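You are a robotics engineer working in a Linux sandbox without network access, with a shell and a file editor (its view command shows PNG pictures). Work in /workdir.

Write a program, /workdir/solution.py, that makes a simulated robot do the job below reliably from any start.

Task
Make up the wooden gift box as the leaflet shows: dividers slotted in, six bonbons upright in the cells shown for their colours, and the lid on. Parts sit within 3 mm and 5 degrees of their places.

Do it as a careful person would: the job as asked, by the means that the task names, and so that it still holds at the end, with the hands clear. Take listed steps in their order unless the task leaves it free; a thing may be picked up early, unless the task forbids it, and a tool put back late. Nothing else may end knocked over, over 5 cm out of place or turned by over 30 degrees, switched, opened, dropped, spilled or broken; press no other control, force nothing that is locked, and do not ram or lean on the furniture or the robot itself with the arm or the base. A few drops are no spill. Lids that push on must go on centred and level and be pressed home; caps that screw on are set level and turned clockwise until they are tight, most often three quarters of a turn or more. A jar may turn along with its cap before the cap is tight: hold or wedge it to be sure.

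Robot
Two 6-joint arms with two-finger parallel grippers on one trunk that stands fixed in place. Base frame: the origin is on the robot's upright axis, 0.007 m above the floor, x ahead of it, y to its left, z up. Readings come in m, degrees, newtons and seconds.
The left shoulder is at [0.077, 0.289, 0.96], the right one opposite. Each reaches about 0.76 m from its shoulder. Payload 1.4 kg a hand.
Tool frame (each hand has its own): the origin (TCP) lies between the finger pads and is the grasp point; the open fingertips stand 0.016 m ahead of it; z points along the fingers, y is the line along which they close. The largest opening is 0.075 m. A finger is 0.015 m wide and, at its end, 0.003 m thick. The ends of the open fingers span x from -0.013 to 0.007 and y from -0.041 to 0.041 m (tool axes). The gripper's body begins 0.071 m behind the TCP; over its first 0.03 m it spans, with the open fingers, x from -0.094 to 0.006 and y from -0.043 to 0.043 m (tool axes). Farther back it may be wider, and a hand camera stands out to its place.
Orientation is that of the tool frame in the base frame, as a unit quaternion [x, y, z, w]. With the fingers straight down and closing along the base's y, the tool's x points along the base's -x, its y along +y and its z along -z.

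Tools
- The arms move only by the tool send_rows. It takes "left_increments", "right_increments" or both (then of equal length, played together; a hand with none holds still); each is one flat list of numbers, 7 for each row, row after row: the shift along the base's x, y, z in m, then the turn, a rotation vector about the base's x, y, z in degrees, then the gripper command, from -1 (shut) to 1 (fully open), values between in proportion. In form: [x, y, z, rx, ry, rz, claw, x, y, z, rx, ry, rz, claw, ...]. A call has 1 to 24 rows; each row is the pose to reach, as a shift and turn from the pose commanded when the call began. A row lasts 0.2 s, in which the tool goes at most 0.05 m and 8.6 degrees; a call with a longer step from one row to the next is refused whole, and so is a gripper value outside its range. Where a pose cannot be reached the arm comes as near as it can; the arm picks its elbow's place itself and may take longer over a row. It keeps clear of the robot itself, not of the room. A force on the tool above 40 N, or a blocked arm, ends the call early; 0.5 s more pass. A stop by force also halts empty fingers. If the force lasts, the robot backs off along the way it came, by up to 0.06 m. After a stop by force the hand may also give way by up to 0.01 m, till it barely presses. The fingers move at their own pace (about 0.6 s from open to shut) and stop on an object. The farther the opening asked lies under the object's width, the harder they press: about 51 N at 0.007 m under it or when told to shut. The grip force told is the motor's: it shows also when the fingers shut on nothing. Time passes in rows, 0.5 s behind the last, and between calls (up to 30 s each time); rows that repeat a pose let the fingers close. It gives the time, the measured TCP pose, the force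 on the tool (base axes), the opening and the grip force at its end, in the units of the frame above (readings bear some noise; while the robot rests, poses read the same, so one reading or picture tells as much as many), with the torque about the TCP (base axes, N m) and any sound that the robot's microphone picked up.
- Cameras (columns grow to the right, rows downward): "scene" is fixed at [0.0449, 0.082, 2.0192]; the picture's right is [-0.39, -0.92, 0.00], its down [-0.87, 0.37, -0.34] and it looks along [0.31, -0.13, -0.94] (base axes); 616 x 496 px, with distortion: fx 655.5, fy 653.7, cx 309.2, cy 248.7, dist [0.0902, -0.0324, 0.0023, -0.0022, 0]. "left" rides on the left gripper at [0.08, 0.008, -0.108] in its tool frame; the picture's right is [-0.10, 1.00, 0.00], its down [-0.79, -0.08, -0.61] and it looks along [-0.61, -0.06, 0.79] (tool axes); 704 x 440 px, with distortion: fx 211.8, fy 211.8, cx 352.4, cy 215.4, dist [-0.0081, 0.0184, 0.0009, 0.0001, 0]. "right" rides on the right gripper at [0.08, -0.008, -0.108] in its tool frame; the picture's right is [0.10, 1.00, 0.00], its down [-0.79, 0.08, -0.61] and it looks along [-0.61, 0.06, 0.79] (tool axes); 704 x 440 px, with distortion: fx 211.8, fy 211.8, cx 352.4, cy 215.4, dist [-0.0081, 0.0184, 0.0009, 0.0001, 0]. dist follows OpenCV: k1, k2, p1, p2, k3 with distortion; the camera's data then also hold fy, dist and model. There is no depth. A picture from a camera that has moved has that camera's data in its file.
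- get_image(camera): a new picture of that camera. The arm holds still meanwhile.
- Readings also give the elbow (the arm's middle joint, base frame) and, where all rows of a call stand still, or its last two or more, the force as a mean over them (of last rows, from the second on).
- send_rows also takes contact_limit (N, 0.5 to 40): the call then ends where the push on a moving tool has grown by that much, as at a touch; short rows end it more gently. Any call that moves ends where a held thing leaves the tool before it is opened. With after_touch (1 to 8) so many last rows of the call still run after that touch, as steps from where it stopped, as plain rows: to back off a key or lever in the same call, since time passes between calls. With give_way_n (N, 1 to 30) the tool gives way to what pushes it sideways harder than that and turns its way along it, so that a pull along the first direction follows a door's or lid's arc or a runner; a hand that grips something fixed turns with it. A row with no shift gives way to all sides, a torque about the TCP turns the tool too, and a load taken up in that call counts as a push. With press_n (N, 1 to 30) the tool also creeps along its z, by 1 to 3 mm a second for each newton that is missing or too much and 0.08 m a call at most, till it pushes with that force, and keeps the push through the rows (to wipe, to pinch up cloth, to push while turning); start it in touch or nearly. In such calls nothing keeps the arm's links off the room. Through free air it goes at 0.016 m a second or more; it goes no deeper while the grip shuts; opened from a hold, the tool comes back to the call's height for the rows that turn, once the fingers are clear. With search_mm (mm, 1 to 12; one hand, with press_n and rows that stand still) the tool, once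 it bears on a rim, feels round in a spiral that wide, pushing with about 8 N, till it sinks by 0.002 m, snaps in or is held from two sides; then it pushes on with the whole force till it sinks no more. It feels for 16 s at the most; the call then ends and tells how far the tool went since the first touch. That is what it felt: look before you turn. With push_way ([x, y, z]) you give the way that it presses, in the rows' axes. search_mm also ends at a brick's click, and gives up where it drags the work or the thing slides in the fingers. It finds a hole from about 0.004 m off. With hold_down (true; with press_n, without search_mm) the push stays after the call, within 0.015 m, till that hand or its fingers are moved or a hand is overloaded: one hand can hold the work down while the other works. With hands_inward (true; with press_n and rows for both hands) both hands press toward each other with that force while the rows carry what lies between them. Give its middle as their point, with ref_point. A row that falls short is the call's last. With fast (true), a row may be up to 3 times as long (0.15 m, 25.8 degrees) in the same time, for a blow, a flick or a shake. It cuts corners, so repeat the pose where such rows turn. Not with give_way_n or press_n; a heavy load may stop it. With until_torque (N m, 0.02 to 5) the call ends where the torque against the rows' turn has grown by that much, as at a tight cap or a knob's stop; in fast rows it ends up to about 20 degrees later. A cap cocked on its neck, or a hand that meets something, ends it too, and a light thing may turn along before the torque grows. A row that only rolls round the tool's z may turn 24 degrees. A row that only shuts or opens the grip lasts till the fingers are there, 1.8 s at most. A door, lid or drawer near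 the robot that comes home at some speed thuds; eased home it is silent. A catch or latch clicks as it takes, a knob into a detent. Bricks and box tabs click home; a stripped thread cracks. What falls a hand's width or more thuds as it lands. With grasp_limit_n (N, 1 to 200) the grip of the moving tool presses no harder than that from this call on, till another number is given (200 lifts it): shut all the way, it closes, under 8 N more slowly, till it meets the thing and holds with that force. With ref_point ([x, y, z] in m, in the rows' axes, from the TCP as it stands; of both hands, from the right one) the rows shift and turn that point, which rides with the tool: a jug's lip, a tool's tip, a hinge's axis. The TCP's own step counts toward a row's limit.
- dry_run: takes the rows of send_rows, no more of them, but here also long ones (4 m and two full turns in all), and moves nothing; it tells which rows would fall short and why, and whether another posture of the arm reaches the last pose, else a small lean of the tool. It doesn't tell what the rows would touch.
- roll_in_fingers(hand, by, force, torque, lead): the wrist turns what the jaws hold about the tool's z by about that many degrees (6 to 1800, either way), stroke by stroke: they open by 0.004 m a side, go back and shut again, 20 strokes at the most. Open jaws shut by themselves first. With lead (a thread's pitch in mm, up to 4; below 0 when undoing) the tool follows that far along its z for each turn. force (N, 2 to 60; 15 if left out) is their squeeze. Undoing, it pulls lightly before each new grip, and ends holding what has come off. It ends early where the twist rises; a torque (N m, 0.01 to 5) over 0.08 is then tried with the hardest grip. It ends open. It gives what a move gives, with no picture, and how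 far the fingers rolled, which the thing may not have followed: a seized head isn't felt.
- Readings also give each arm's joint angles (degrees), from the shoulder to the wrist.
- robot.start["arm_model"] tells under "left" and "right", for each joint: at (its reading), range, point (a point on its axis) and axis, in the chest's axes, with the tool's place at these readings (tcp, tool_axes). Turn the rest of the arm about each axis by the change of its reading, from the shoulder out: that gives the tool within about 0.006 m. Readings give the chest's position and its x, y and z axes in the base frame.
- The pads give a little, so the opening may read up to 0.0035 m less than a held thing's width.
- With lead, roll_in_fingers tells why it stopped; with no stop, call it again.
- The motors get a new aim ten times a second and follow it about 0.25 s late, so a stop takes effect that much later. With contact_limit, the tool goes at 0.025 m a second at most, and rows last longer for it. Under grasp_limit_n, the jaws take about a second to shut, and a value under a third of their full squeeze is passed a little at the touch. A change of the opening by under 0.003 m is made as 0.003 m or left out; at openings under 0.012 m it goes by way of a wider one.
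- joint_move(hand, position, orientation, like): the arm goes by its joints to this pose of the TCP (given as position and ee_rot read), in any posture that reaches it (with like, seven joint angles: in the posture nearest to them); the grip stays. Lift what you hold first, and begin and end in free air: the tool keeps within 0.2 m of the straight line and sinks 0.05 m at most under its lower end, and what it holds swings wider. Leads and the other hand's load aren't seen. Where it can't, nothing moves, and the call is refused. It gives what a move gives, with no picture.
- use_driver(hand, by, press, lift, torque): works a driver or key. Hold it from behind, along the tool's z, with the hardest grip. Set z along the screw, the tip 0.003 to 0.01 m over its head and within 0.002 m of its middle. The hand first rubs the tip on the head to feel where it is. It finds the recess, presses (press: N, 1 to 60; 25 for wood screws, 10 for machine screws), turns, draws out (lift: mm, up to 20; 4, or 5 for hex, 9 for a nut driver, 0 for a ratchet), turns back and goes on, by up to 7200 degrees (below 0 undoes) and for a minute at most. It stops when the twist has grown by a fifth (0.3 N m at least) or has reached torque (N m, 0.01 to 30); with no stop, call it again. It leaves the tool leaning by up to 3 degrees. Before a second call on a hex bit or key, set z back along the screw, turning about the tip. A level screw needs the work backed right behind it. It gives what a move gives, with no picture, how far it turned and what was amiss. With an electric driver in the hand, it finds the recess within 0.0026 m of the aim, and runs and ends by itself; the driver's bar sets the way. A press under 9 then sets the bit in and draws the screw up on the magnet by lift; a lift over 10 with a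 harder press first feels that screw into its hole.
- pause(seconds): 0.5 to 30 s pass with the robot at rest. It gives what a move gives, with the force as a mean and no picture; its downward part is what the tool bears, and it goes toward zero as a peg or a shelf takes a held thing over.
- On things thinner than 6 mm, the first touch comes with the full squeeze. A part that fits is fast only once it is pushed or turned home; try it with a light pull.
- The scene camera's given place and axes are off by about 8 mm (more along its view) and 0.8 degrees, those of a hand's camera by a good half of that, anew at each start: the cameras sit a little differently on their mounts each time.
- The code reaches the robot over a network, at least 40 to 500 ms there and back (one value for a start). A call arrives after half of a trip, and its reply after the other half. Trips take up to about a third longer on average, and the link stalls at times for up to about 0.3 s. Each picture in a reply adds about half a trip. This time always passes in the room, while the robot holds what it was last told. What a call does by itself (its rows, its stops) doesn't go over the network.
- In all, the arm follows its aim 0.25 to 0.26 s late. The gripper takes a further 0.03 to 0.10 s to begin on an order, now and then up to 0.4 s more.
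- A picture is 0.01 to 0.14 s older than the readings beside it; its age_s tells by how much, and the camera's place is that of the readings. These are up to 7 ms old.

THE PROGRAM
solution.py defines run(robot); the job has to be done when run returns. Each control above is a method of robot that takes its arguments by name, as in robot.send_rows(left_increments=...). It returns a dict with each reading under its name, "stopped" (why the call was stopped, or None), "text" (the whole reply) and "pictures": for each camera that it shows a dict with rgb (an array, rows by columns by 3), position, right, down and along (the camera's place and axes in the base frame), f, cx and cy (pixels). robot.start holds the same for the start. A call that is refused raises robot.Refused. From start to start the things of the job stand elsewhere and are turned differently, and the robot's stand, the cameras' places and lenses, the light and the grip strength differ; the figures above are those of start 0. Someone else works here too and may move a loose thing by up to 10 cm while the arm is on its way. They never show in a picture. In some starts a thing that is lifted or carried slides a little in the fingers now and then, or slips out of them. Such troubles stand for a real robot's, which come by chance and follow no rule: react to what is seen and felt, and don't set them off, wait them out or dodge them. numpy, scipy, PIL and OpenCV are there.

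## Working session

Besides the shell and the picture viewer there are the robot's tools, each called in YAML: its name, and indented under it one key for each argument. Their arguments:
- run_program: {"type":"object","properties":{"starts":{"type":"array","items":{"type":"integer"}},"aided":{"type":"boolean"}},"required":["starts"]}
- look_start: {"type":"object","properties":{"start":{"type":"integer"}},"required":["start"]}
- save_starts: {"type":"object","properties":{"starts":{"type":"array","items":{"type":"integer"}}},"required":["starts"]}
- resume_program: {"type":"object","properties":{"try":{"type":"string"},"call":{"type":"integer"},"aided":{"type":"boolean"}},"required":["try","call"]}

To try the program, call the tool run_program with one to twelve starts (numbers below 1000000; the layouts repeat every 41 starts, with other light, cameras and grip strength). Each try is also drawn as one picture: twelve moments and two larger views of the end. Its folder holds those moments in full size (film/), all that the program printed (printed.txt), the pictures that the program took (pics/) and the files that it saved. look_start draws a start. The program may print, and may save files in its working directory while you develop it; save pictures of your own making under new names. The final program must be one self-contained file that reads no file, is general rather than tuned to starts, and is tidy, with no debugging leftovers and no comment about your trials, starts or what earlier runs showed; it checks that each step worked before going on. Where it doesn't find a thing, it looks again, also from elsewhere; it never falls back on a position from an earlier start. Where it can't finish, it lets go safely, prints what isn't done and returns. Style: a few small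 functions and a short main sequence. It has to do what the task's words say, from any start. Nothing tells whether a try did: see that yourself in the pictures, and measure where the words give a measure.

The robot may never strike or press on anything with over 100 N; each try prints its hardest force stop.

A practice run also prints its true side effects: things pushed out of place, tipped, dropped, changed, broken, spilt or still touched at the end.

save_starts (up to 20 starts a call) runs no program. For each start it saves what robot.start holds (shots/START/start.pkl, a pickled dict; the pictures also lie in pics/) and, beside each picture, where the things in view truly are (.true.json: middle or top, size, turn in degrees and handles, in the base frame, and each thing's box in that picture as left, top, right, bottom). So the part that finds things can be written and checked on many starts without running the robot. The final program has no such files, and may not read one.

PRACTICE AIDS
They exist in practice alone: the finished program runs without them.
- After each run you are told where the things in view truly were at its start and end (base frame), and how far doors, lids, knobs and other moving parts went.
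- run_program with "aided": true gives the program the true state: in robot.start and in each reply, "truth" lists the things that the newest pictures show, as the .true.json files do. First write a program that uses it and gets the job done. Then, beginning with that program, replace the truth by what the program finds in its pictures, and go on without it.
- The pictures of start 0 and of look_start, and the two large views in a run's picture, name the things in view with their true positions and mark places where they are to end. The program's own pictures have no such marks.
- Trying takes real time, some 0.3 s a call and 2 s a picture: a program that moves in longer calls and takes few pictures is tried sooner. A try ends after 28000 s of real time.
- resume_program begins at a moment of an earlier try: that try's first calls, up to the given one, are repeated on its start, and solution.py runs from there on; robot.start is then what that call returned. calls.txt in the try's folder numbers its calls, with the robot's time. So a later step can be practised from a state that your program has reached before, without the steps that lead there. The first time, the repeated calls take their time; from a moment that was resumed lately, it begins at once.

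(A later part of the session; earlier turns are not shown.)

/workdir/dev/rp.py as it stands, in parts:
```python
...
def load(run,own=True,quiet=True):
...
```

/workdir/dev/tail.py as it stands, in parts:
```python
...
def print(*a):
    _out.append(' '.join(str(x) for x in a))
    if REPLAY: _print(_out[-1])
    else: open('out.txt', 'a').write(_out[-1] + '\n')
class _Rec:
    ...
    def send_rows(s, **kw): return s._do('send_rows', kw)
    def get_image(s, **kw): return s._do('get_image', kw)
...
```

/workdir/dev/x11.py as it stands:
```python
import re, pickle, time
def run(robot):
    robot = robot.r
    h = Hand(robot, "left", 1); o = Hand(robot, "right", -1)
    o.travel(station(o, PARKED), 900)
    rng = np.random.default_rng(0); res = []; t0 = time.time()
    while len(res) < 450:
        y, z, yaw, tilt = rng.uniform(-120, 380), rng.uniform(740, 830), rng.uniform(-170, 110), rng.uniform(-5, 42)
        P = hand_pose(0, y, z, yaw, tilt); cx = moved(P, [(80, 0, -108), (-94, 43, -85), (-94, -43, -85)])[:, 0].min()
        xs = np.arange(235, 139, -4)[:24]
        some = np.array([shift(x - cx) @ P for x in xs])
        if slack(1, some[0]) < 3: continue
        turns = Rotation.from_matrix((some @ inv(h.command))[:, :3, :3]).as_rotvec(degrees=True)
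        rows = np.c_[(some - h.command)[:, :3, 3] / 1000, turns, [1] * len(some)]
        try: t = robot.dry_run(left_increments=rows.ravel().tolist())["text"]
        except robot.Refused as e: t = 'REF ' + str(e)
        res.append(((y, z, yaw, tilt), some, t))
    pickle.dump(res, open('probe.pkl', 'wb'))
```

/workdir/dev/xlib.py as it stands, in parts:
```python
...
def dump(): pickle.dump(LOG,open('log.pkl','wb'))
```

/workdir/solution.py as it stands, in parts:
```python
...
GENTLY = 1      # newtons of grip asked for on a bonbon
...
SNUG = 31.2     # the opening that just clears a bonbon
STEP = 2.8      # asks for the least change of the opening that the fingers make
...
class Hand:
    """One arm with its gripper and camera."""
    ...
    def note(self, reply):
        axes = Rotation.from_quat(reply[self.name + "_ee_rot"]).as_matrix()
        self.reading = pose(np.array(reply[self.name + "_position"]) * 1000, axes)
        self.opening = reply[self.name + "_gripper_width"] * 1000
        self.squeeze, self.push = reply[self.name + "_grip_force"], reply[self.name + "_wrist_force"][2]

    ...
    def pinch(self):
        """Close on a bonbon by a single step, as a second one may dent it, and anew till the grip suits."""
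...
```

View /workdir/tmp/a.png

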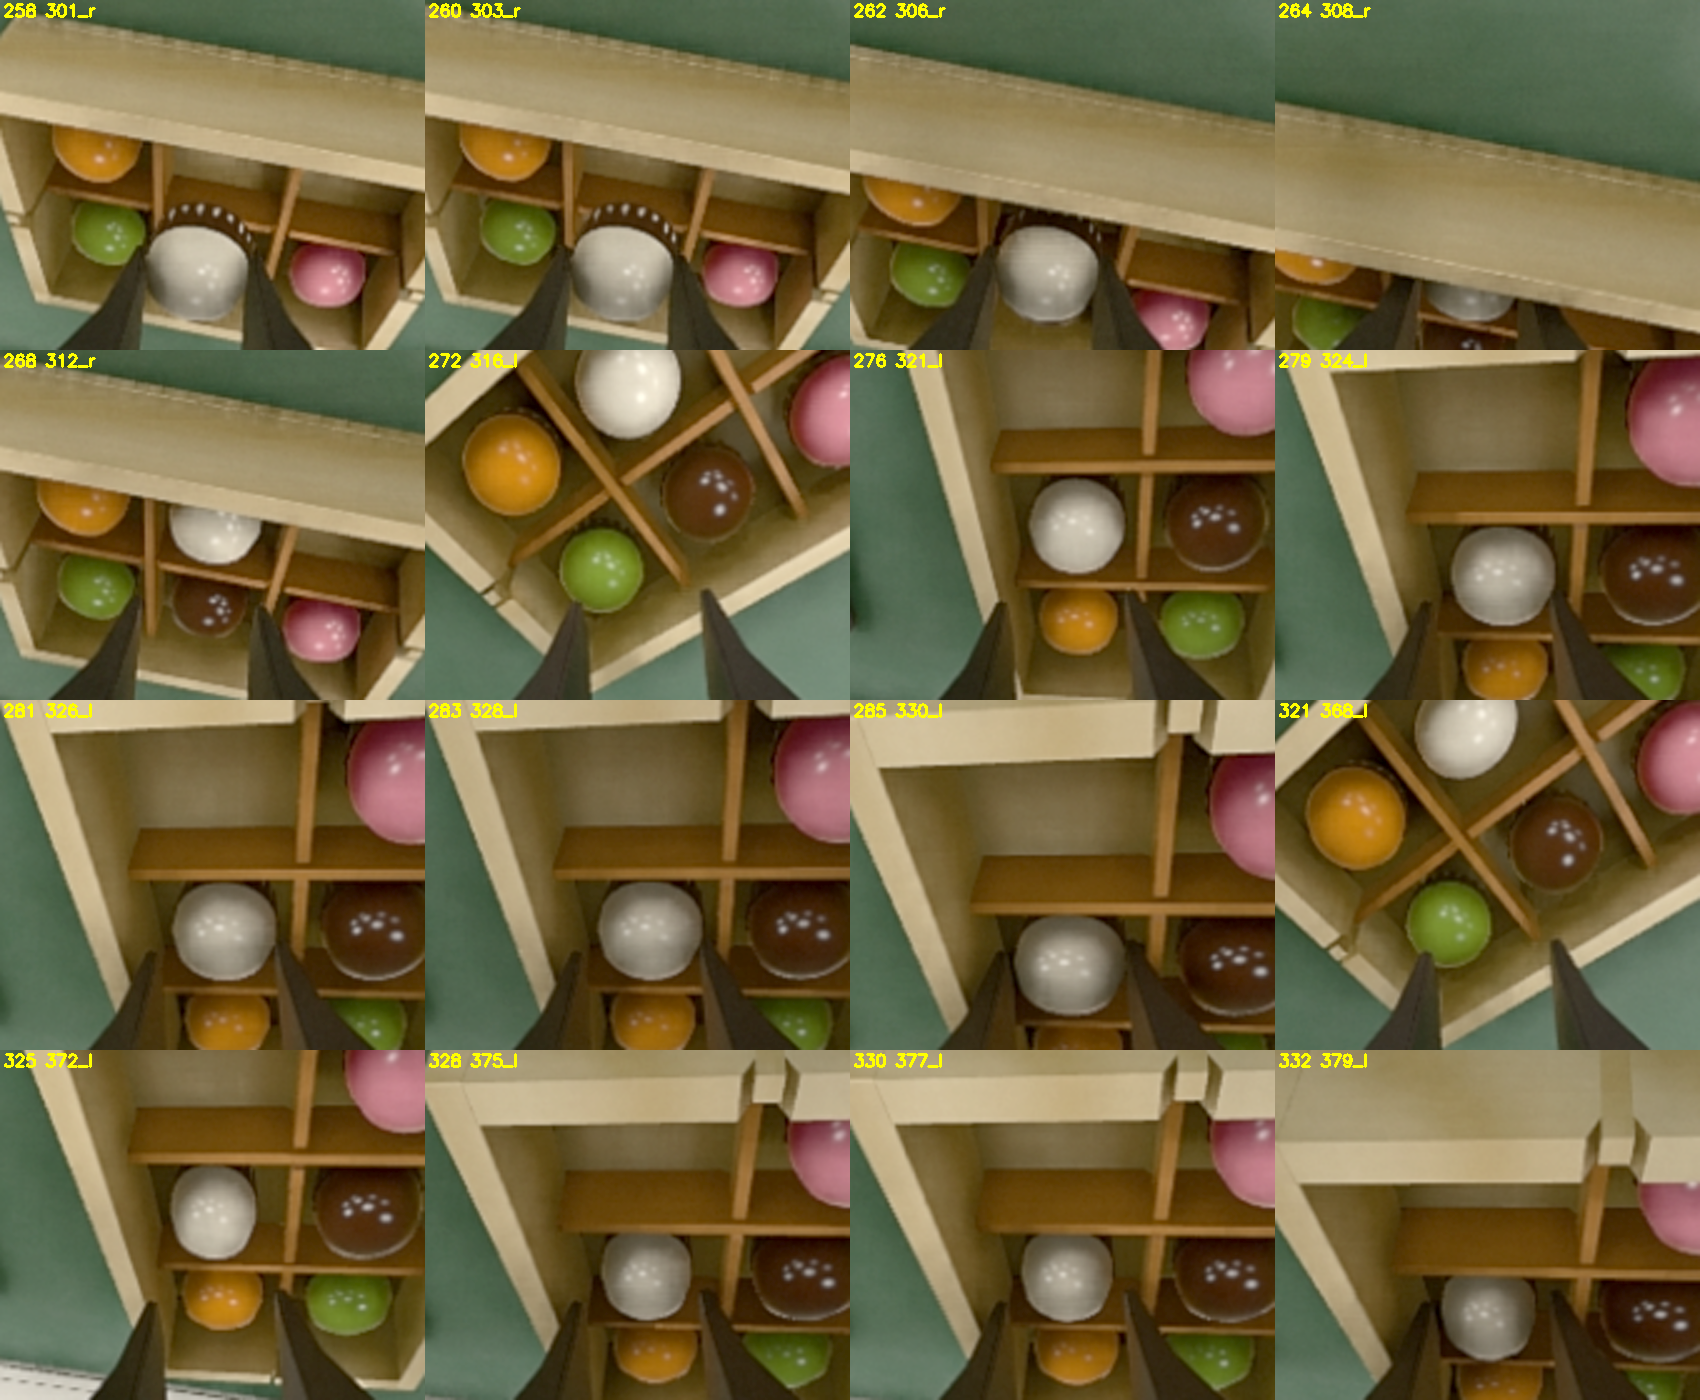

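```bash
cd /workdir; cat dev/tail.py | head -80; cat > dev/x16.py <<'E'


def run(robot):
    r = robot.start
    print(r['text'][:1500])
    hand = Hand.__new__(Hand); hand.robot, hand.name, hand.side = robot, 'left', 1
    hand.errors = np.zeros(6); hand.note(r); hand.command, hand.sag = hand.reading, np.zeros(3); hand.claw = SNUG / 37.5 - 1
    g = hand.grip
    def grip(o, f=200):
        g(o, f); print('  ask %.1f/%d -> %.2f sq %.2f push %.1f' % (o, f, hand.opening, hand.squeeze, hand.push), hand.reading[:3, 3].round(1))
    hand.grip = grip
    hand.pinch()
    robot.get_image(camera='left')
E
cat src/*.py dev/x16.py > solution.py
```

```text
# ---- development only
import pickle as _pk, traceback as _tb, time as _time
np.set_printoptions(precision=1, suppress=True, linewidth=200)
REPLAY = False; _print = print; _out = []
def print(*a):
    _out.append(' '.join(str(x) for x in a))
    if REPLAY: _print(_out[-1])
    else: open('out.txt', 'a').write(_out[-1] + '\n')
class _Rec:
    def __init__(s, r): s.r = r; s.start = r.start; s.Refused = r.Refused; s.log = []; s.n = 0; s.truth = {}; s.t = 0
    def _do(s, name, kw):
        o = getattr(s.r, name)(**kw); s.n += 1
        c = dict(o)
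        if c.get('pictures'): c['pictures'] = {k: {a: b for a, b in p.items() if a != 'rgb'} for k, p in c['pictures'].items()}
        s.log.append((name, kw, c)); s.t = o.get('t', s.t)
        if name == 'get_image': s.truth = o.get('truth', [])
        else:
            s.last = o; t = o['text']
            if o['stopped'] or 'reach' in t or 'sound' in t or 'heard' in t or 'thud' in t or 'click' in t: print('   #%d TEXT' % s.n, [l for l in t.split('\n') if not l.startswith(('left_', 'right_', 'chest', 't:'))])
        return o
    def send_rows(s, **kw): return s._do('send_rows', kw)
    def get_image(s, **kw): return s._do('get_image', kw)
    def pause(s, **kw): return s._do('pause', kw)
_run = run
def run(robot):
    global REC
    REC = _Rec(robot); t0 = _time.process_time()
    try: _run(REC)
    except Exception: print(_tb.format_exc())
    print('END calls', REC.n, 'pics', sum(l[0] == 'get_image' for l in REC.log), 't', REC.t, 'cpu %.0f' % (_time.process_time() - t0))
    _print('\n'.join(l[-160:] for l in _out if l[:1] != ' ')[-120:])
    if not REPLAY: _pk.dump((robot.start, REC.log), open('log.pkl', 'wb'))
def _tp(t): return pose(np.array(t['centre']) * 1e3) @ turn(z=t['yaw'])
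def _true(name, near):
    c = [t for t in REC.truth if name in t['name'] and (name != 'box' or t['name'] == 'wooden gift box')]
    return min(c, key=lambda t: norm(_tp(t)[:3, 3] - near[:3, 3])) if c else None
def _wrap(name, before=None, after=None):
    if name not in globals(): return
    f = globals()[name]
    def g(*a, **k):
        if before: before(*a, **k)
        r = f(*a, **k)
        if after: after(r, *a, **k)
        return r
    globals()[name] = g
_Q = {}
def _inbox(bench, thing, frame, seat=None):
    b, p = _true('box', bench.box.pose), _true(thing.name, frame)
    if not (b and p): return ''
    B = _tp(b) @ shift(z=-20); B = B @ turn(z=180 * round(heading(inv(B) @ bench.box.pose) / 180))
    h = 12.5 if thing.soft else 14 if thing.name == 'lid' else 9
    return 'T%s %s' % (moved(inv(B @ (_Q['seat'] if seat is None else seat)), [_tp(p)[:3, 3]])[0] - [0, 0, h], p['tilt'])
def _obs(r, bench, hand, goal, *a, **k):
    f = hand.tool @ hand.grasp
    q = lambda t: '%.2f' % max([x[1] for x in _Q.get(id(t.shape), [(0, 0)])])
    F = np.array(REC.last[hand.name + '_wrist_force']).round().astype(int)
    if hand.held and goal is bench.box:
        print('  #%d' % REC.n, offsets_of(inv(goal.pose @ _Q['seat']) @ f), _inbox(bench, hand.held, f), 'q', q(goal), q(hand.held), 'slid', offsets_of(inv(hand.hold.spot) @ hand.hold.tool @ hand.grasp @ hand.hold.spot)[[0, 2, 4]], 'F%d' % F[2], 'w%.1f' % hand.opening)
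    else: print('  #%d' % REC.n, goal.name, offsets_of(inv(goal.pose @ _Q['facing']) @ f), 'q', q(goal), 'F', F, 'z %.1f' % (goal.pose[2, 3] - bench.table))
def _pick(bench, thing, plan):
    _Q.update(facing=plan.facing, hold=plan.hold.tool, seat=thing.seat @ plan.way)
    print(' PICK #%d' % REC.n, thing.name, plan.hand.name, 'at', thing.pose[:3, 3], 'tilt %.0f yaw %.0f' % (np.degrees(np.arcsin(plan.hold.tool[0, 2])), heading(thing.pose @ plan.facing @ plan.hold.tool)), 'to yaw %.0f' % heading(bench.box.pose @ _Q['seat'] @ plan.hold.tool), 'roll %.0f' % np.degrees(plan.hold.tool[2, 1]))
def _fit(r, view, shape, *a, **k):
    if _Q.get('view') is not view.picture:
        for key in [key for key in _Q if isinstance(key, int)]: del _Q[key]
    _Q['view'] = view.picture; _Q.setdefault(id(shape), []).append(r)
    if REPLAY and (not KEEP or view.picture['n'] in KEEP): FITS.setdefault(view.picture['n'], [view]).append((shape, *r))
FITS = {}; KEEP = set()
_wrap('observe', after=_obs); _wrap('pick', before=_pick); _wrap('fit', after=_fit)
_wrap('carry', before=lambda b, t, p: print(' CARRY', t.name, offsets_of(t.pose)[[0, 1, 5]].astype(int), offsets_of(p)[[0, 1, 5]].astype(int)))
_wrap('survey', after=lambda r, b, *a: print(' SURVEY #%d table %.1f' % (REC.n, b.table), [h.errors for h in b.hands], 'missing', [p.name for p in b.parts if p.lost]))
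def _bp(plan, bench, thing, seat): _Q.update(seat=thing.seat @ plan.way)
_wrap('best_plan', after=_bp); _wrap('back_off', before=lambda *a: print(' BACK #%d' % REC.n))
def _seat(r, b, p):
    S = p.seat @ p.plan.way; f, q = max(_Q.get(id(p.shape), [(p.pose, 0)]), key=lambda x: x[1])
    print(' SEAT #%d' % REC.n, p.name, '%.1f' % r, offsets_of(inv(b.box.pose @ S) @ f)[:2 if p.round else 6], _inbox(b, p, p.pose, S), '%.2f' % q)
_wrap('misfit', after=_seat)
def _seek(r, b, p, near, *a):
```

resume_program:
  try: "081_start359"
  call: 285
  aided: true

```text
start 359: the program ran to its end; ended at 723 s after 32 calls; force stops 0; side effects: bonbon vanilla broken; bonbon vanilla is still touched; picture: runs/082_start359/film.png
truly, at the start (base frame, m): wooden gift box middle [0.46, 0.11, 0.757], turned -169.0 degrees; long divider middle [0.344, 0.286, 0.758], turned -27.0 degrees; short divider middle [0.326, 0.251, 0.758], turned -27.0 degrees; short divider middle [0.308, 0.215, 0.758], turned -27.0 degrees; brown bonbon middle [0.334, -0.027, 0.754], turned 90.0 degrees; purple bonbon middle [0.392, -0.027, 0.754], turned 90.0 degrees; green bonbon middle [0.392, -0.085, 0.754], turned 90.0 degrees; orange bonbon middle [0.45, -0.027, 0.754], turned 90.0 degrees; pink bonbon middle [0.45, -0.085, 0.754], turned 90.0 degrees; white bonbon middle [0.508, -0.085, 0.754], turned 90.0 degrees; gift box lid middle [0.492, 0.391, 0.752], turned 97.0 degrees; slat rack middle [0.326, 0.251, 0.746], turned -117.0 degrees; bonbon dish middle [0.421, -0.056, 0.741], turned -90.0 degrees; yellow bonbon middle [0.334, -0.085, 0.754], turned 90.0 degrees; blue bonbon middle [0.508, -0.027, 0.754], turned 90.0 degrees; gift box leaflet middle [0.721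, 0.174, 0.87], turned -93.0 degrees
truly, at the end (base frame, m): wooden gift box middle [0.447, 0.118, 0.757], turned -170.0 degrees; long divider middle [0.447, 0.118, 0.751], turned 10.0 degrees; short divider middle [0.426, 0.114, 0.751], turned -80.0 degrees; short divider middle [0.469, 0.122, 0.751], turned -80.0 degrees; brown bonbon middle [0.444, 0.139, 0.755], turned 9.0 degrees; purple bonbon middle [0.392, -0.027, 0.754], turned 90.0 degrees; green bonbon middle [0.487, 0.148, 0.755], turned 130.0 degrees; orange bonbon middle [0.495, 0.104, 0.755], turned 97.0 degrees; pink bonbon middle [0.4, 0.133, 0.755], turned -171.0 degrees; white bonbon middle [0.453, 0.096, 0.755], turned -172.0 degrees; gift box lid middle [0.492, 0.391, 0.752], turned 97.0 degrees; blue bonbon middle [0.508, -0.027, 0.754], turned 90.0 degrees; bonbon dish middle [0.421, -0.056, 0.741], turned -90.0 degrees; slat rack middle [0.326, 0.252, 0.746], turned -117.0 degrees; yellow bonbon middle [0.334, -0.085, 0.754], turned 90.0 degrees; gift box leaflet middle [0.721, 0.174, 0.87], turned -93.0 degrees
taken
  ask 31.2/200 -> 30.90 sq 0.00 push 0.4 [448.5  92.1 773. ]
  ask 28.1/1 -> 28.20 sq 1.50 push 0.4 [448.4  92.5 772.4]
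  ask 31.0/200 -> 31.20 sq 0.00 push 0.3 [448.5  92.5 772.8]
  ask 28.4/1 -> 28.50 sq 1.50 push -1.2 [448.5  92.4 772.9]
  ask 31.2/200 -> 31.50 sq 0.00 push 0.4 [448.5  92.4 772.9]
  ask 28.7/1 -> 28.50 sq 0.90 push 0.0 [448.5  92.4 772.9]
  ask 31.2/200 -> 31.50 sq 0.00 push -0.3 [448.5  92.3 772.9]
  ask 28.7/1 -> 28.80 sq 0.90 push -0.5 [448.5  92.3 772.9]
  ask 31.2/200 -> 31.80 sq 0.10 push -0.6 [448.5  92.3 772.9]
  ask 29.0/1 -> 28.80 sq 1.10 push 0.1 [448.5  92.3 772.9]
  ask 31.2/200 -> 31.80 sq 0.00 push -0.4 [448.5  92.3 772.9]
  ask 29.0/1 -> 29.10 sq 1.00 push -0.7 [448.5  92.3 772.9]
  ask 31.2/200 -> 31.80 sq 0.00 push -0.8 [448.5  92.3 772.9]
  ask 29.0/1 -> 29.10 sq 0.50 push -0.3 [448.5  92.3 772.9]
  ask 31.2/200 -> 32.10 sq 0.00 push -0.6 [448.5  92.3 772.9]
  ask 29.3/1 -> 29.10 sq 0.80 push -0.9 [448.5  92.3 772.9]
  ask 31.2/200 -> 32.10 sq 0.00 push -0.4 [448.5  92.3 772.9]
  ask 29.3/1 -> 29.10 sq 0.40 push -0.3 [448.5  92.3 772.9]
  ask 31.2/200 -> 32.10 sq 0.00 push 0.1 [448.5  92.3 772.9]
  ask 29.3/1 -> 29.10 sq 0.70 push -0.3 [448.5  92.3 772.9]
  ask 31.2/200 -> 32.10 sq 0.10 push 0.3 [448.5  92.3 772.9]
  ask 29.3/1 -> 29.10 sq 0.60 push -0.2 [448.5  92.3 772.9]
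  ask 31.2/200 -> 32.10 sq 0.00 push -0.2 [448.5  92.3 772.9]
  ask 29.3/1 -> 29.10 sq 0.50 push -0.2 [448.5  92.3 772.9]
  ask 31.2/200 -> 32.10 sq 0.00 push 0.3 [448.5  92.3 772.9]
  ask 29.3/1 -> 29.40 sq 0.60 push -0.6 [448.5  92.3 772.9]
  ask 31.2/200 -> 32.10 sq 0.20 push -0.3 [448.5  92.3 772.9]
  ask 29.3/1 -> 29.40 sq 1.00 push 0.3 [448.5  92.3 772.9]
  ask 31.2/200 -> 32.10 sq 0.10 push 0.4 [448.5  92.3 772.9]
  ask 29.3/1 -> 29.40 sq 0.20 push -0.2 [448.5  92.3 772.9]
  ask 0.0/1 -> 24.30 sq 4.50 push 0.5 [448.5  92.2 773.1]
```

```bash
cd /workdir; ls dev/x*.py; grep -l "grip(" dev/x*.py; for f in dev/x9.py dev/x10.py dev/x11.py dev/x13.py; do echo "== $f"; cat $f | cut -c1-220 | tail -16; done; ls *.md notes* 2>/dev/null
```

```text
dev/x1.py
dev/x10.py
dev/x11.py
dev/x12.py
dev/x13.py
dev/x14.py
dev/x15.py
dev/x16.py
dev/x2.py
dev/x3.py
dev/x4.py
dev/x5.py
dev/x6.py
dev/x7.py
dev/x8.py
dev/x9.py
dev/x_clear.py
dev/xlib.py
dev/x1.py
dev/x13.py
dev/x14.py
dev/x16.py
dev/x2.py
dev/x7.py
dev/x_clear.py
== dev/x9.py


_ib, _off = insert_bonbon, set()
def insert_bonbon(bench, hand, seat):
    if hand.held.name == 'brown bonbon' and not _off:
        _off.add(1); seat = seat @ shift(x=-3.5)
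    _ib(bench, hand, seat)
_feas = is_feasible
_mr = make_room
def is_feasible(bench, part):
    if part.name == 'orange bonbon' and 2 not in _off:
        _off.add(2); persist(carry, bench, bench.box, best_place(bench, bench.box)[1]); bench.mishaps += 1
    return _feas(bench, part)
== dev/x10.py

_pk0, _ib, _true_pts, _rng = pick, insert_bonbon, {}, np.random.default_rng(5)
def pick(bench, thing, plan):
    if thing.round and thing.name not in _true_pts:
        _true_pts[thing.name] = thing.shape.points
        k = 1 + _rng.choice([-1, -1, 1]) * _rng.uniform(0.02, 0.04)
        print(' SCALE', thing.name, round(k, 3))
        thing.shape.points = (thing.shape.points - [0, 0, 14]) * k + [0, 0, 14]
    _pk0(bench, thing, plan)
def insert_bonbon(bench, hand, seat):
    thing = hand.held
    try: _ib(bench, hand, seat)
    finally: thing.shape.points = _true_pts[thing.name]
== dev/x11.py
    robot = robot.r
    h = Hand(robot, "left", 1); o = Hand(robot, "right", -1)
    o.travel(station(o, PARKED), 900)
    rng = np.random.default_rng(0); res = []; t0 = time.time()
    while len(res) < 450:
        y, z, yaw, tilt = rng.uniform(-120, 380), rng.uniform(740, 830), rng.uniform(-170, 110), rng.uniform(-5, 42)
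        P = hand_pose(0, y, z, yaw, tilt); cx = moved(P, [(80, 0, -108), (-94, 43, -85), (-94, -43, -85)])[:, 0].min()
        xs = np.arange(235, 139, -4)[:24]
        some = np.array([shift(x - cx) @ P for x in xs])
        if slack(1, some[0]) < 3: continue
        turns = Rotation.from_matrix((some @ inv(h.command))[:, :3, :3]).as_rotvec(degrees=True)
        rows = np.c_[(some - h.command)[:, :3, 3] / 1000, turns, [1] * len(some)]
        try: t = robot.dry_run(left_increments=rows.ravel().tolist())["text"]
        except robot.Refused as e: t = 'REF ' + str(e)
        res.append(((y, z, yaw, tilt), some, t))
    pickle.dump(res, open('probe.pkl', 'wb'))
== dev/x13.py
            part.holds = all_holds[7 * roll:7 * roll + 7]
            if low > 12: break
            try:
                plan = min((Plan(h, turn(z=a), hold, np.eye(4)) for h in bench.hands for hold in part.holds for a in range(0, 360, 30)), key=lambda p: strain(p.hand, part.pose @ p.facing @ p.hold.tool) + p.hold.cost + ab
                hand = plan.hand; _Q['facing'] = plan.facing
                approach(bench, part, plan)
                for i in range(12):
                    hand.grip(SNUG); w, t = hand.opening, REC.t
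                    hand.grip(cmd, GENTLY); a = hand.opening, hand.squeeze, REC.t - t
                    if cmd: hand.grip(0, GENTLY)
                    print(' EXP', part.name[:2], roll, i, '%.1f %.1f %.1f %.1f %.1f %.1f %.2f' % (cmd, hand.opening, hand.squeeze, w, *a))
                    low += hand.opening < 26.5
                    hand.grip(40, GENTLY)
            except (Trouble, Impossible) as e: print(' BAD', part.name, e)
            hand.grip(44, GENTLY)
            with suppress(Trouble): hand.glide(shift(z=45) @ hand.tool)
```

```bash
cd /workdir; cat > dev/x16.py <<'E'


def run(robot):
    r = robot.start
    hand = Hand.__new__(Hand); hand.robot, hand.name, hand.side = robot, 'left', 1
    hand.errors = np.zeros(6); hand.note(r); hand.command, hand.sag = hand.reading, np.zeros(3); hand.claw = SNUG / 37.5 - 1
    g = hand.grip
    def grip(o, f=200):
        g(o, f); print('%.1f/%g>%.1f,%.1f ' % (o, f, hand.opening, hand.squeeze), end='')
    hand.grip = grip
    grip(SNUG)
    for d in (2.0, 2.8, 3.2, 3.5, 3.5, 3.8, 3.8):
        grip(hand.opening - d, GENTLY); grip(hand.opening + STEP, GENTLY); print()
    for d in (2.8, 2.8, 3.2, 3.5, 3.8):
        grip(max(hand.opening - d, 27.4)); grip(hand.opening + STEP); print()
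    for d in (28, 27.8, 27.6, 27.4):
        grip(d); grip(0, GENTLY); grip(hand.opening + STEP); print()
E
cat src/*.py dev/x16.py > solution.py
```

```text
(no output)
```

resume_program:
  try: "081_start359"
  call: 285
  aided: true

```text
start 359: the program ran to its end; ended at 731 s after 37 calls; force stops 0; side effects: bonbon vanilla broken; picture: runs/083_start359/film.png
truly, at the start (base frame, m): wooden gift box middle [0.46, 0.11, 0.757], turned -169.0 degrees; long divider middle [0.344, 0.286, 0.758], turned -27.0 degrees; short divider middle [0.326, 0.251, 0.758], turned -27.0 degrees; short divider middle [0.308, 0.215, 0.758], turned -27.0 degrees; brown bonbon middle [0.334, -0.027, 0.754], turned 90.0 degrees; purple bonbon middle [0.392, -0.027, 0.754], turned 90.0 degrees; green bonbon middle [0.392, -0.085, 0.754], turned 90.0 degrees; orange bonbon middle [0.45, -0.027, 0.754], turned 90.0 degrees; pink bonbon middle [0.45, -0.085, 0.754], turned 90.0 degrees; white bonbon middle [0.508, -0.085, 0.754], turned 90.0 degrees; gift box lid middle [0.492, 0.391, 0.752], turned 97.0 degrees; slat rack middle [0.326, 0.251, 0.746], turned -117.0 degrees; bonbon dish middle [0.421, -0.056, 0.741], turned -90.0 degrees; yellow bonbon middle [0.334, -0.085, 0.754], turned 90.0 degrees; blue bonbon middle [0.508, -0.027, 0.754], turned 90.0 degrees; gift box leaflet middle [0.721, 0.174, 0.87], turned -93.0 degrees
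truly, at the end (base frame, m): wooden gift box middle [0.447, 0.118, 0.757], turned -170.0 degrees; long divider middle [0.447, 0.118, 0.751], turned 10.0 degrees; short divider middle [0.425, 0.114, 0.751], turned -80.0 degrees; short divider middle [0.469, 0.122, 0.751], turned -80.0 degrees; brown bonbon middle [0.444, 0.138, 0.755], turned 9.0 degrees; purple bonbon middle [0.392, -0.027, 0.754], turned 90.0 degrees; green bonbon middle [0.487, 0.148, 0.755], turned 130.0 degrees; orange bonbon middle [0.495, 0.103, 0.755], turned 97.0 degrees; pink bonbon middle [0.4, 0.132, 0.755], turned -171.0 degrees; white bonbon middle [0.454, 0.095, 0.755], turned -171.0 degrees; gift box lid middle [0.492, 0.391, 0.752], turned 97.0 degrees; blue bonbon middle [0.508, -0.027, 0.754], turned 90.0 degrees; bonbon dish middle [0.421, -0.056, 0.741], turned -90.0 degrees; slat rack middle [0.326, 0.252, 0.746], turned -117.0 degrees; yellow bonbon middle [0.334, -0.085, 0.754], turned 90.0 degrees; gift box leaflet middle [0.721, 0.174, 0.87], turned -93.0 degrees
31.2/200>30.9,0.1 28.9/1>28.2,1.2 31.0/1>31.2,0.0 
28.4/1>28.5,1.5 31.3/1>31.5,0.1 
28.3/1>28.8,1.6 31.6/1>31.8,0.1 
28.3/1>28.8,0.9 31.6/1>31.8,0.1 
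28.3/1>28.8,1.1 31.6/1>31.8,0.1 
28.0/1>26.4,8.2 29.2/1>29.4,0.0 
25.6/1>27.3,5.0 30.1/1>30.3,0.1 
27.5/200>27.6,3.1 30.4/200>30.6,0.0 
27.8/200>28.2,2.1 31.0/200>31.2,0.1 
28.0/200>26.7,6.3 29.5/200>29.7,0.0 
27.4/200>27.3,3.8 30.1/200>30.3,0.1 
27.4/200>27.9,3.3 30.7/200>30.9,0.1 
28.0/200>28.2,2.0 0.0/1>28.2,1.8 31.0/200>31.2,0.1 
27.8/200>26.7,5.8 0.0/1>24.3,5.9 27.1/200>27.3,0.1 
27.6/200>27.3,0.1 0.0/1>24.0,6.0 26.8/200>27.0,0.1 
27.4/200>27.0,0.0 0.0/1>22.5,21.0 25.3/200>24.9,0.0
```

```bash
cd /workdir; grep -l " EXP" runs/*/out.txt | tr '\n' ' '; echo; cat > dev/t176.py <<'E'
import glob,re,collections,numpy as np
D=collections.defaultdict(list); first=collections.Counter(); ex=[]
for f in sorted(glob.glob('/workdir/runs/07[6-8]*/out.txt')):
    for l in open(f):
        if l.startswith(' EXP') and '/' in l:
            s=[tuple(map(float,x.split('/'))) for x in l.split()[6:]]
            first[s[0][0]]+=1
            if len(s)>9: ex.append(l.strip())
            for a,b in zip(s[:-1],s[1:-1]):
                if b[0]<a[0]-1: D[a[0]].append(b[1])
for k in sorted(D): v=np.array(D[k]); print(k,len(v),'%.1f %.1f %.1f'%(v.min(),np.median(v),v.max()))
print(sorted(first.items())); print('\n'.join(ex[::max(1,len(ex)//8)]))
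E
python3 dev/t176.py
```

```text
runs/059_start291/out.txt runs/059_start292/out.txt runs/059_start293/out.txt runs/059_start294/out.txt runs/059_start296/out.txt runs/060_start292/out.txt runs/060_start294/out.txt runs/060_start296/out.txt runs/061_start209/out.txt runs/061_start294/out.txt runs/061_start296/out.txt runs/061_start297/out.txt runs/061_start298/out.txt runs/078_start209/out.txt runs/078_start296/out.txt runs/078_start297/out.txt runs/078_start298/out.txt runs/078_start334/out.txt 
29.7 1 1.2 1.2 1.2
30.0 3 2.3 2.5 3.6
30.4 5 0.1 0.1 1.5
30.7 136 2.1 4.5 5.8
30.8 41 1.4 3.5 5.4
31.0 246 0.6 3.8 5.6
31.2 27 0.7 2.6 3.8
31.3 32 1.9 3.8 4.7
31.4 164 0.0 3.3 4.7
31.5 28 0.0 2.0 3.7
31.6 32 2.3 2.9 3.8
31.7 127 0.3 2.4 4.0
31.9 8 0.4 1.8 2.3
32.0 22 0.6 2.2 3.1
32.3 2 1.7 2.0 2.2
[(30.7, 46), (30.8, 34), (31.0, 201), (31.2, 10), (31.3, 31), (31.4, 140), (31.5, 15), (31.6, 13), (31.7, 47)]
EXP pi 0 15 1 415 31.4/0.1 28.2/4.3 31.4/0.1 28.2/4.2 31.0/0.1 27.8/4.9 31.0/0.0 27.8/5.0 30.7/0.0 27.8/5.2 30.7/0.1 27.8/5.5 30.7/0.0 27.8/5.8 30.7/0.0 28.5/3.3 28.5/3.2
EXP or 2 20 1 590 31.0/0.0 27.8/4.8 31.0/0.1 27.8/4.9 30.7/0.0 27.8/5.0 30.7/0.1 27.8/5.5 30.7/0.1 28.2/3.6 28.2/3.6
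EXP pu 1 15 0 859 31.4/0.1 28.8/1.1 31.7/0.1 28.8/1.2 32.0/0.1 29.1/0.8 32.0/0.1 29.1/0.6 32.3/0.1 28.5/1.7 31.4/0.0 28.2/3.3 28.2/3.1
EXP pu 0 20 2 927 30.7/0.0 27.8/4.7 30.7/0.1 27.8/5.8 30.7/0.1 27.8/5.7 30.7/0.0 27.8/5.4 30.7/0.0 28.5/3.1 28.5/3.2
EXP gr 1 30 2 103 31.7/0.0 28.8/0.4 31.9/0.0 28.2/1.4 31.0/0.1 28.4/1.0 31.2/0.0 28.4/0.8 31.5/0.1 28.6/0.0 31.7/0.1 28.6/0.6 31.7/0.1 27.9/1.6 31.0/0.1 28.2/1.5 31.2/0.0 27.7/2.8 27.7/2.6
EXP or 2 15 0 490 31.5/0.1 28.6/1.0 31.7/0.1 28.8/0.3 31.9/0.1 28.8/0.4 31.9/0.0 28.4/1.8 31.2/0.0 27.7/3.0 27.7/2.6
EXP wh 1 15 0 658 30.8/0.1 28.2/1.8 31.2/0.0 28.4/0.9 31.5/0.1 28.6/0.6 31.5/0.0 27.9/1.7 30.8/0.1 28.2/1.4 31.2/0.0 28.4/1.2 31.5/0.0 27.7/2.5 27.7/2.1
EXP gr 1 15 2 59 31.4/0.0 28.4/1.8 31.4/0.0 28.7/1.1 31.7/0.1 29.0/0.7 32.0/0.1 29.0/0.7 32.0/0.1 28.4/2.2 28.4/2.0
EXP br 1 20 1 314 31.4/0.0 28.4/0.0 31.4/0.0 27.4/0.1 30.4/0.1 27.4/0.1 30.4/0.1 27.4/0.1 30.4/0.0 27.4/0.1 30.4/0.0 26.7/1.5 29.7/0.0 27.1/1.2 30.0/0.1 26.4/2.5 26.4/2.7
```

```bash
cd /workdir; cat > dev/x17.py <<'E'
import numpy as np, pickle
def run(robot):
    rng = np.random.default_rng(1); res = []
    def grip(o, f, mode='s'):
        c = o / 37.5 - 1; kw = {}
        rows = [0, 0, 0, 0, 0, 0, c] * 3
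        if mode == 'f': kw['fast'] = True
        if mode == 'm': rows = [0, 0, 0.0012, 0, 0, 0, c] + rows[:14]
        r = robot.send_rows(left_increments=rows, grasp_limit_n=f, **kw)
        return r['left_gripper_width'] * 1e3, r['t']
    for mode, f in (('s', 200), ('s', 1), ('f', 200), ('m', 200), ('m', 1), ('s', 4), ('s', 10)):
        for d in (1.2, 2, 2.8, 3.2, 3.6, 4, 4.5, 5, 5.5, 6.5, 8, -2, -2.8, -3.4, -4, -4.5, -5, -6.5):
            for k in range(2):
                grip(55, 200); w, t = grip(32, 200); v, t2 = grip(w - d, f, mode)
                res.append((mode, f, d, w, v, t2 - t))
    pickle.dump(res, open('res.pkl', 'wb'))
E
cp dev/x17.py solution.py
```

```text
(no output)
```

run_program:
  starts: [359,209]
  aided: true

```text
start 359: the program ran to its end; ended at 1066 s after 756 calls; force stops 0; side effects: none; picture: runs/084_start359/film.png
truly, at the start (base frame, m): wooden gift box middle [0.46, 0.11, 0.757], turned -169.0 degrees; long divider middle [0.344, 0.286, 0.758], turned -27.0 degrees; short divider middle [0.326, 0.251, 0.758], turned -27.0 degrees; short divider middle [0.308, 0.215, 0.758], turned -27.0 degrees; brown bonbon middle [0.334, -0.027, 0.754], turned 90.0 degrees; purple bonbon middle [0.392, -0.027, 0.754], turned 90.0 degrees; green bonbon middle [0.392, -0.085, 0.754], turned 90.0 degrees; orange bonbon middle [0.45, -0.027, 0.754], turned 90.0 degrees; pink bonbon middle [0.45, -0.085, 0.754], turned 90.0 degrees; white bonbon middle [0.508, -0.085, 0.754], turned 90.0 degrees; gift box lid middle [0.492, 0.391, 0.752], turned 97.0 degrees; slat rack middle [0.326, 0.251, 0.746], turned -117.0 degrees; bonbon dish middle [0.421, -0.056, 0.741], turned -90.0 degrees; yellow bonbon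 middle [0.334, -0.085, 0.754], turned 90.0 degrees; blue bonbon middle [0.508, -0.027, 0.754], turned 90.0 degrees; gift box leaflet middle [0.721, 0.174, 0.87], turned -93.0 degrees
truly, at the end (base frame, m): wooden gift box middle [0.46, 0.11, 0.757], turned -169.0 degrees; long divider middle [0.344, 0.286, 0.758], turned -27.0 degrees; short divider middle [0.326, 0.251, 0.758], turned -27.0 degrees; short divider middle [0.308, 0.215, 0.758], turned -27.0 degrees; brown bonbon middle [0.334, -0.027, 0.754], turned 90.0 degrees; purple bonbon middle [0.392, -0.027, 0.754], turned 90.0 degrees; green bonbon middle [0.392, -0.085, 0.754], turned 90.0 degrees; orange bonbon middle [0.45, -0.027, 0.754], turned 90.0 degrees; pink bonbon middle [0.45, -0.085, 0.754], turned 90.0 degrees; white bonbon middle [0.508, -0.085, 0.754], turned 90.0 degrees; gift box lid middle [0.492, 0.391, 0.752], turned 97.0 degrees; slat rack middle [0.326, 0.251, 0.746], turned -117.0 degrees; bonbon dish middle [0.421, -0.056, 0.741], turned -90.0 degrees; yellow bonbon middle [0.334, -0.085, 0.754], turned 90.0 degrees; blue bonbon middle [0.508, -0.027, 0.754], turned 90.0 degrees; gift box leaflet middle [0.721, 0.174, 0.87], turned -93.0 degrees

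start 209: the program ran to its end; ended at 1095 s after 756 calls; force stops 0; side effects: none; picture: runs/084_start209/film.png
truly, at the start (base frame, m): wooden gift box middle [0.562, -0.027, 0.75], turned 174.0 degrees; long divider middle [0.451, 0.264, 0.751], turned 6.0 degrees; short divider middle [0.455, 0.224, 0.751], turned 6.0 degrees; short divider middle [0.459, 0.184, 0.751], turned 6.0 degrees; brown bonbon middle [0.35, -0.123, 0.747], turned 86.0 degrees; purple bonbon middle [0.407, -0.127, 0.747], turned 86.0 degrees; green bonbon middle [0.403, -0.185, 0.747], turned 86.0 degrees; orange bonbon middle [0.465, -0.131, 0.747], turned 86.0 degrees; pink bonbon middle [0.461, -0.189, 0.747], turned 86.0 degrees; white bonbon middle [0.519, -0.193, 0.747], turned 86.0 degrees; gift box lid middle [0.61, 0.178, 0.744], turned -120.0 degrees; yellow bonbon middle [0.345, -0.181, 0.747], turned 86.0 degrees; bonbon dish middle [0.434, -0.158, 0.734], turned -94.0 degrees; blue bonbon middle [0.523, -0.136, 0.747], turned 86.0 degrees; slat rack middle [0.455, 0.224, 0.739], turned -84.0 degrees
truly, at the end (base frame, m): wooden gift box middle [0.562, -0.027, 0.75], turned 174.0 degrees; long divider middle [0.451, 0.264, 0.751], turned 6.0 degrees; short divider middle [0.455, 0.224, 0.751], turned 6.0 degrees; short divider middle [0.459, 0.184, 0.751], turned 6.0 degrees; brown bonbon middle [0.35, -0.123, 0.747], turned 86.0 degrees; purple bonbon middle [0.407, -0.127, 0.747], turned 86.0 degrees; green bonbon middle [0.403, -0.185, 0.747], turned 86.0 degrees; orange bonbon middle [0.465, -0.131, 0.747], turned 86.0 degrees; pink bonbon middle [0.461, -0.189, 0.747], turned 86.0 degrees; white bonbon middle [0.519, -0.193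, 0.747], turned 86.0 degrees; gift box lid middle [0.61, 0.178, 0.744], turned -120.0 degrees; yellow bonbon middle [0.345, -0.181, 0.747], turned 86.0 degrees; bonbon dish middle [0.434, -0.158, 0.734], turned -94.0 degrees; blue bonbon middle [0.523, -0.136, 0.747], turned 86.0 degrees; slat rack middle [0.455, 0.224, 0.739], turned -84.0 degrees
```

```bash
cd /workdir; cat > dev/t177.py <<'E'
import pickle,glob,sys,collections
for f in sorted(glob.glob(f'/workdir/runs/{sys.argv[1]}*/res.pkl')):
    R=pickle.load(open(f,'rb')); print(f,collections.Counter(round(r[3],1) for r in R))
    D=collections.defaultdict(lambda:collections.defaultdict(list))
    for m,F,d,w,v,t in R: D[m,F][d].append(w-v)
    for k,v in D.items(): print(k,' '.join('%g:%s'%(d,','.join('%.1f'%abs(x) for x in xs)) for d,xs in v.items()))
E
python3 dev/t177.py 084
```

```text
/workdir/runs/084_start209/res.pkl Counter({31.7: 158, 32.0: 52, 32.3: 36, 32.6: 6})
('s', 200) 1.2:0.0,0.0 2:2.9,2.9 2.8:2.9,2.9 3.2:2.9,2.9 3.6:3.8,3.8 4:3.8,3.8 4.5:3.8,3.8 5:5.1,5.1 5.5:6.1,6.1 6.5:6.1,6.1 8:8.0,8.0 -2:2.9,2.9 -2.8:2.9,2.9 -3.4:2.9,2.9 -4:3.8,3.8 -4.5:5.1,5.1 -5:5.1,5.1 -6.5:6.1,6.1
('s', 1) 1.2:1.0,1.0 2:3.8,3.8 2.8:3.8,3.8 3.2:3.8,3.8 3.6:3.8,3.8 4:6.1,3.8 4.5:3.8,3.8 5:6.1,7.0 5.5:6.7,6.7 6.5:6.7,5.8 8:9.9,9.9 -2:0.9,0.0 -2.8:3.2,3.2 -3.4:3.2,3.2 -4:4.1,4.1 -4.5:4.1,4.1 -5:5.1,5.1 -6.5:6.1,6.1
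('f', 200) 1.2:0.0,0.0 2:2.9,2.9 2.8:2.9,2.9 3.2:2.9,2.9 3.6:3.9,3.9 4:3.9,3.9 4.5:4.8,4.8 5:4.8,4.8 5.5:5.8,5.8 6.5:6.7,6.7 8:8.0,8.0 -2:3.2,3.2 -2.8:3.2,3.2 -3.4:3.2,3.2 -4:4.1,4.1 -4.5:4.1,4.1 -5:5.1,5.1 -6.5:6.1,6.1
('m', 200) 1.2:0.0,0.0 2:2.9,2.9 2.8:2.9,2.9 3.2:2.9,2.9 3.6:3.9,3.9 4:3.9,3.9 4.5:4.8,4.8 5:4.8,4.8 5.5:5.8,5.8 6.5:6.7,6.7 8:8.0,8.0 -2:3.2,3.2 -2.8:3.2,3.2 -3.4:3.2,3.2 -4:4.1,4.1 -4.5:4.1,4.1 -5:5.1,5.1 -6.5:6.1,6.1
('m', 1) 1.2:2.9,1.0 2:3.9,4.2 2.8:3.2,3.2 3.2:3.2,4.2 3.6:3.2,3.2 4:4.2,4.2 4.5:4.2,6.1 5:7.4,7.0 5.5:7.0,7.0 6.5:7.0,8.9 8:10.2,8.9 -2:3.2,2.3 -2.8:3.2,3.2 -3.4:3.2,3.2 -4:4.2,4.2 -4.5:4.2,4.2 -5:5.1,5.1 -6.5:6.1,6.1
('s', 4) 1.2:0.9,2.9 2:0.9,0.9 2.8:3.8,2.9 3.2:3.8,3.8 3.6:3.8,2.9 4:3.8,3.8 4.5:3.8,3.8 5:3.8,5.7 5.5:7.0,6.0 6.5:6.0,6.0 8:8.9,9.0 -2:2.9,2.9 -2.8:2.9,2.9 -3.4:2.9,2.9 -4:4.1,4.1 -4.5:5.1,5.1 -5:5.1,5.1 -6.5:6.1,6.1
('s', 10) 1.2:0.0,0.0 2:2.9,2.9 2.8:2.9,3.9 3.2:2.9,2.9 3.6:2.9,3.9 4:2.9,3.9 4.5:2.9,3.9 5:3.9,6.1 5.5:6.1,6.1 6.5:6.1,6.1 8:7.1,7.1 -2:2.9,2.9 -2.8:2.9,2.9 -3.4:2.9,2.9 -4:4.1,4.1 -4.5:4.1,4.1 -5:5.1,5.1 -6.5:6.1,6.1
/workdir/runs/084_start359/res.pkl Counter({32.1: 147, 32.4: 68, 31.8: 37})
('s', 200) 1.2:0.0,0.0 2:3.0,3.0 2.8:3.0,3.0 3.2:3.0,3.0 3.6:3.0,3.0 4:4.2,4.2 4.5:4.2,4.2 5:5.1,5.1 5.5:5.1,5.1 6.5:6.0,6.0 8:8.1,8.1 -2:3.0,3.0 -2.8:3.0,3.0 -3.4:3.0,3.0 -4:3.9,3.9 -4.5:4.8,4.8 -5:4.8,4.8 -6.5:6.9,6.9
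('s', 1) 1.2:3.0,3.0 2:3.0,3.0 2.8:4.2,4.2 3.2:4.2,4.2 3.6:3.0,4.2 4:4.2,6.0 4.5:4.2,4.2 5:7.2,7.2 5.5:7.2,7.2 6.5:7.2,7.2 8:10.2,9.0 -2:0.0,1.8 -2.8:3.0,3.0 -3.4:3.0,3.0 -4:3.9,3.9 -4.5:4.8,4.8 -5:4.8,4.8 -6.5:6.9,6.9
('f', 200) 1.2:0.0,0.0 2:3.0,3.0 2.8:3.0,3.0 3.2:3.0,3.0 3.6:4.2,4.2 4:4.2,4.2 4.5:4.2,4.2 5:5.1,5.1 5.5:5.1,5.1 6.5:6.0,6.0 8:8.1,8.1 -2:3.0,3.0 -2.8:3.0,3.0 -3.4:3.0,3.0 -4:3.9,3.9 -4.5:4.8,4.8 -5:4.8,4.8 -6.5:6.9,6.9
('m', 200) 1.2:0.0,0.0 2:3.0,3.0 2.8:3.0,3.0 3.2:3.0,3.0 3.6:4.2,4.2 4:4.2,4.2 4.5:4.2,4.2 5:5.1,5.1 5.5:5.1,5.1 6.5:6.0,6.0 8:8.1,8.1 -2:3.0,3.0 -2.8:3.0,3.0 -3.4:3.0,3.0 -4:3.9,3.9 -4.5:4.8,4.8 -5:4.8,4.8 -6.5:6.9,6.9
('m', 1) 1.2:3.0,1.2 2:4.2,0.9 2.8:3.0,3.0 3.2:3.9,3.9 3.6:3.0,3.0 4:3.9,3.9 4.5:3.9,6.0 5:6.9,6.9 5.5:6.9,6.9 6.5:6.9,6.9 8:9.9,9.9 -2:0.0,0.0 -2.8:3.0,3.0 -3.4:3.0,3.0 -4:4.2,4.2 -4.5:4.2,4.2 -5:5.1,5.1 -6.5:6.0,6.0
('s', 4) 1.2:0.9,0.9 2:0.9,3.0 2.8:3.9,3.0 3.2:3.9,3.0 3.6:3.9,3.0 4:3.9,3.9 4.5:3.9,3.9 5:3.9,3.9 5.5:6.9,6.9 6.5:6.9,6.0 8:6.9,6.9 -2:3.0,3.0 -2.8:3.0,3.0 -3.4:3.0,3.0 -4:4.2,4.2 -4.5:4.2,4.2 -5:5.1,5.1 -6.5:6.0,6.0
('s', 10) 1.2:0.0,0.0 2:3.0,3.0 2.8:3.9,3.9 3.2:3.9,3.0 3.6:3.0,3.0 4:3.9,3.9 4.5:3.9,3.9 5:3.9,3.9 5.5:6.0,5.7 6.5:6.0,6.0 8:9.0,7.2 -2:3.0,3.0 -2.8:3.0,3.0 -3.4:3.0,3.0 -4:3.9,3.9 -4.5:4.8,4.8 -5:4.8,4.8 -6.5:6.9,6.9
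```

```bash
cd /workdir; cat runs/081_start362/printed.txt; cat dev/t175.py; cd dev; A=60 python3 t175.py 081_start362; grep -c get_image ../runs/081_start362/calls.txt; tail -1 ../runs/081_start362/calls.txt
```

```text
Trying again: the left hand was stopped: stopped in row 15 (left hand): the held thing left the tool; the commanded pose is now the measured one
Trying again: the left hand was stopped: stopped in row 6 (left hand): the held thing left the tool; the commanded pose is now the measured one
Trying again: the left hand was stopped: stopped in row 4 (left hand): the held thing left the tool; the commanded pose is now the measured one
Trying again: the left hand was stopped: stopped in row 16 (left hand): the held thing left the tool; the commanded pose is now the measured one
Trying again: the fingers do not get down to the tipped bonbon
Stopping, as the white bonbon is nowhere to be seen. Not in place: white bonbon, purple bonbon, lid
"""every hand picture of a run, cropped round the fingertips"""
import sys,glob,os,cv2,numpy as np
rows=[]
for run in sys.argv[1:]:
    d='/workdir/runs/'+run
    calls=[int(l.split()[0]) for l in open(d+'/calls.txt') if 'get_image' in l]
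    files=[f for f in sorted(glob.glob(d+'/pics/*.png'),key=lambda f:int(os.path.basename(f).split('_')[0])) if '/000_' not in f]
    ims=[]
    for n,f in list(zip(calls,files))[int(os.environ.get("A",40)):]:
        im=cv2.resize(cv2.imread(f)[60:250,250:450],(150,142),interpolation=cv2.INTER_AREA); im=np.uint8(255*(im/255)**.7)
        cv2.putText(im,f"{n}{os.path.basename(f).split('_')[1][0]}",(2,11),0,.4,(0,255,255),1); ims.append(im)
    while len(ims)%12: ims.append(ims[0]*0)
    rows+=[np.hstack(ims[i:i+12]) for i in range(0,len(ims),12)]+[np.full((10,1800,3),255,np.uint8)]
cv2.imwrite('/workdir/tmp/a.png',np.vstack(rows))
162
587 1496.3 s send_rows
```

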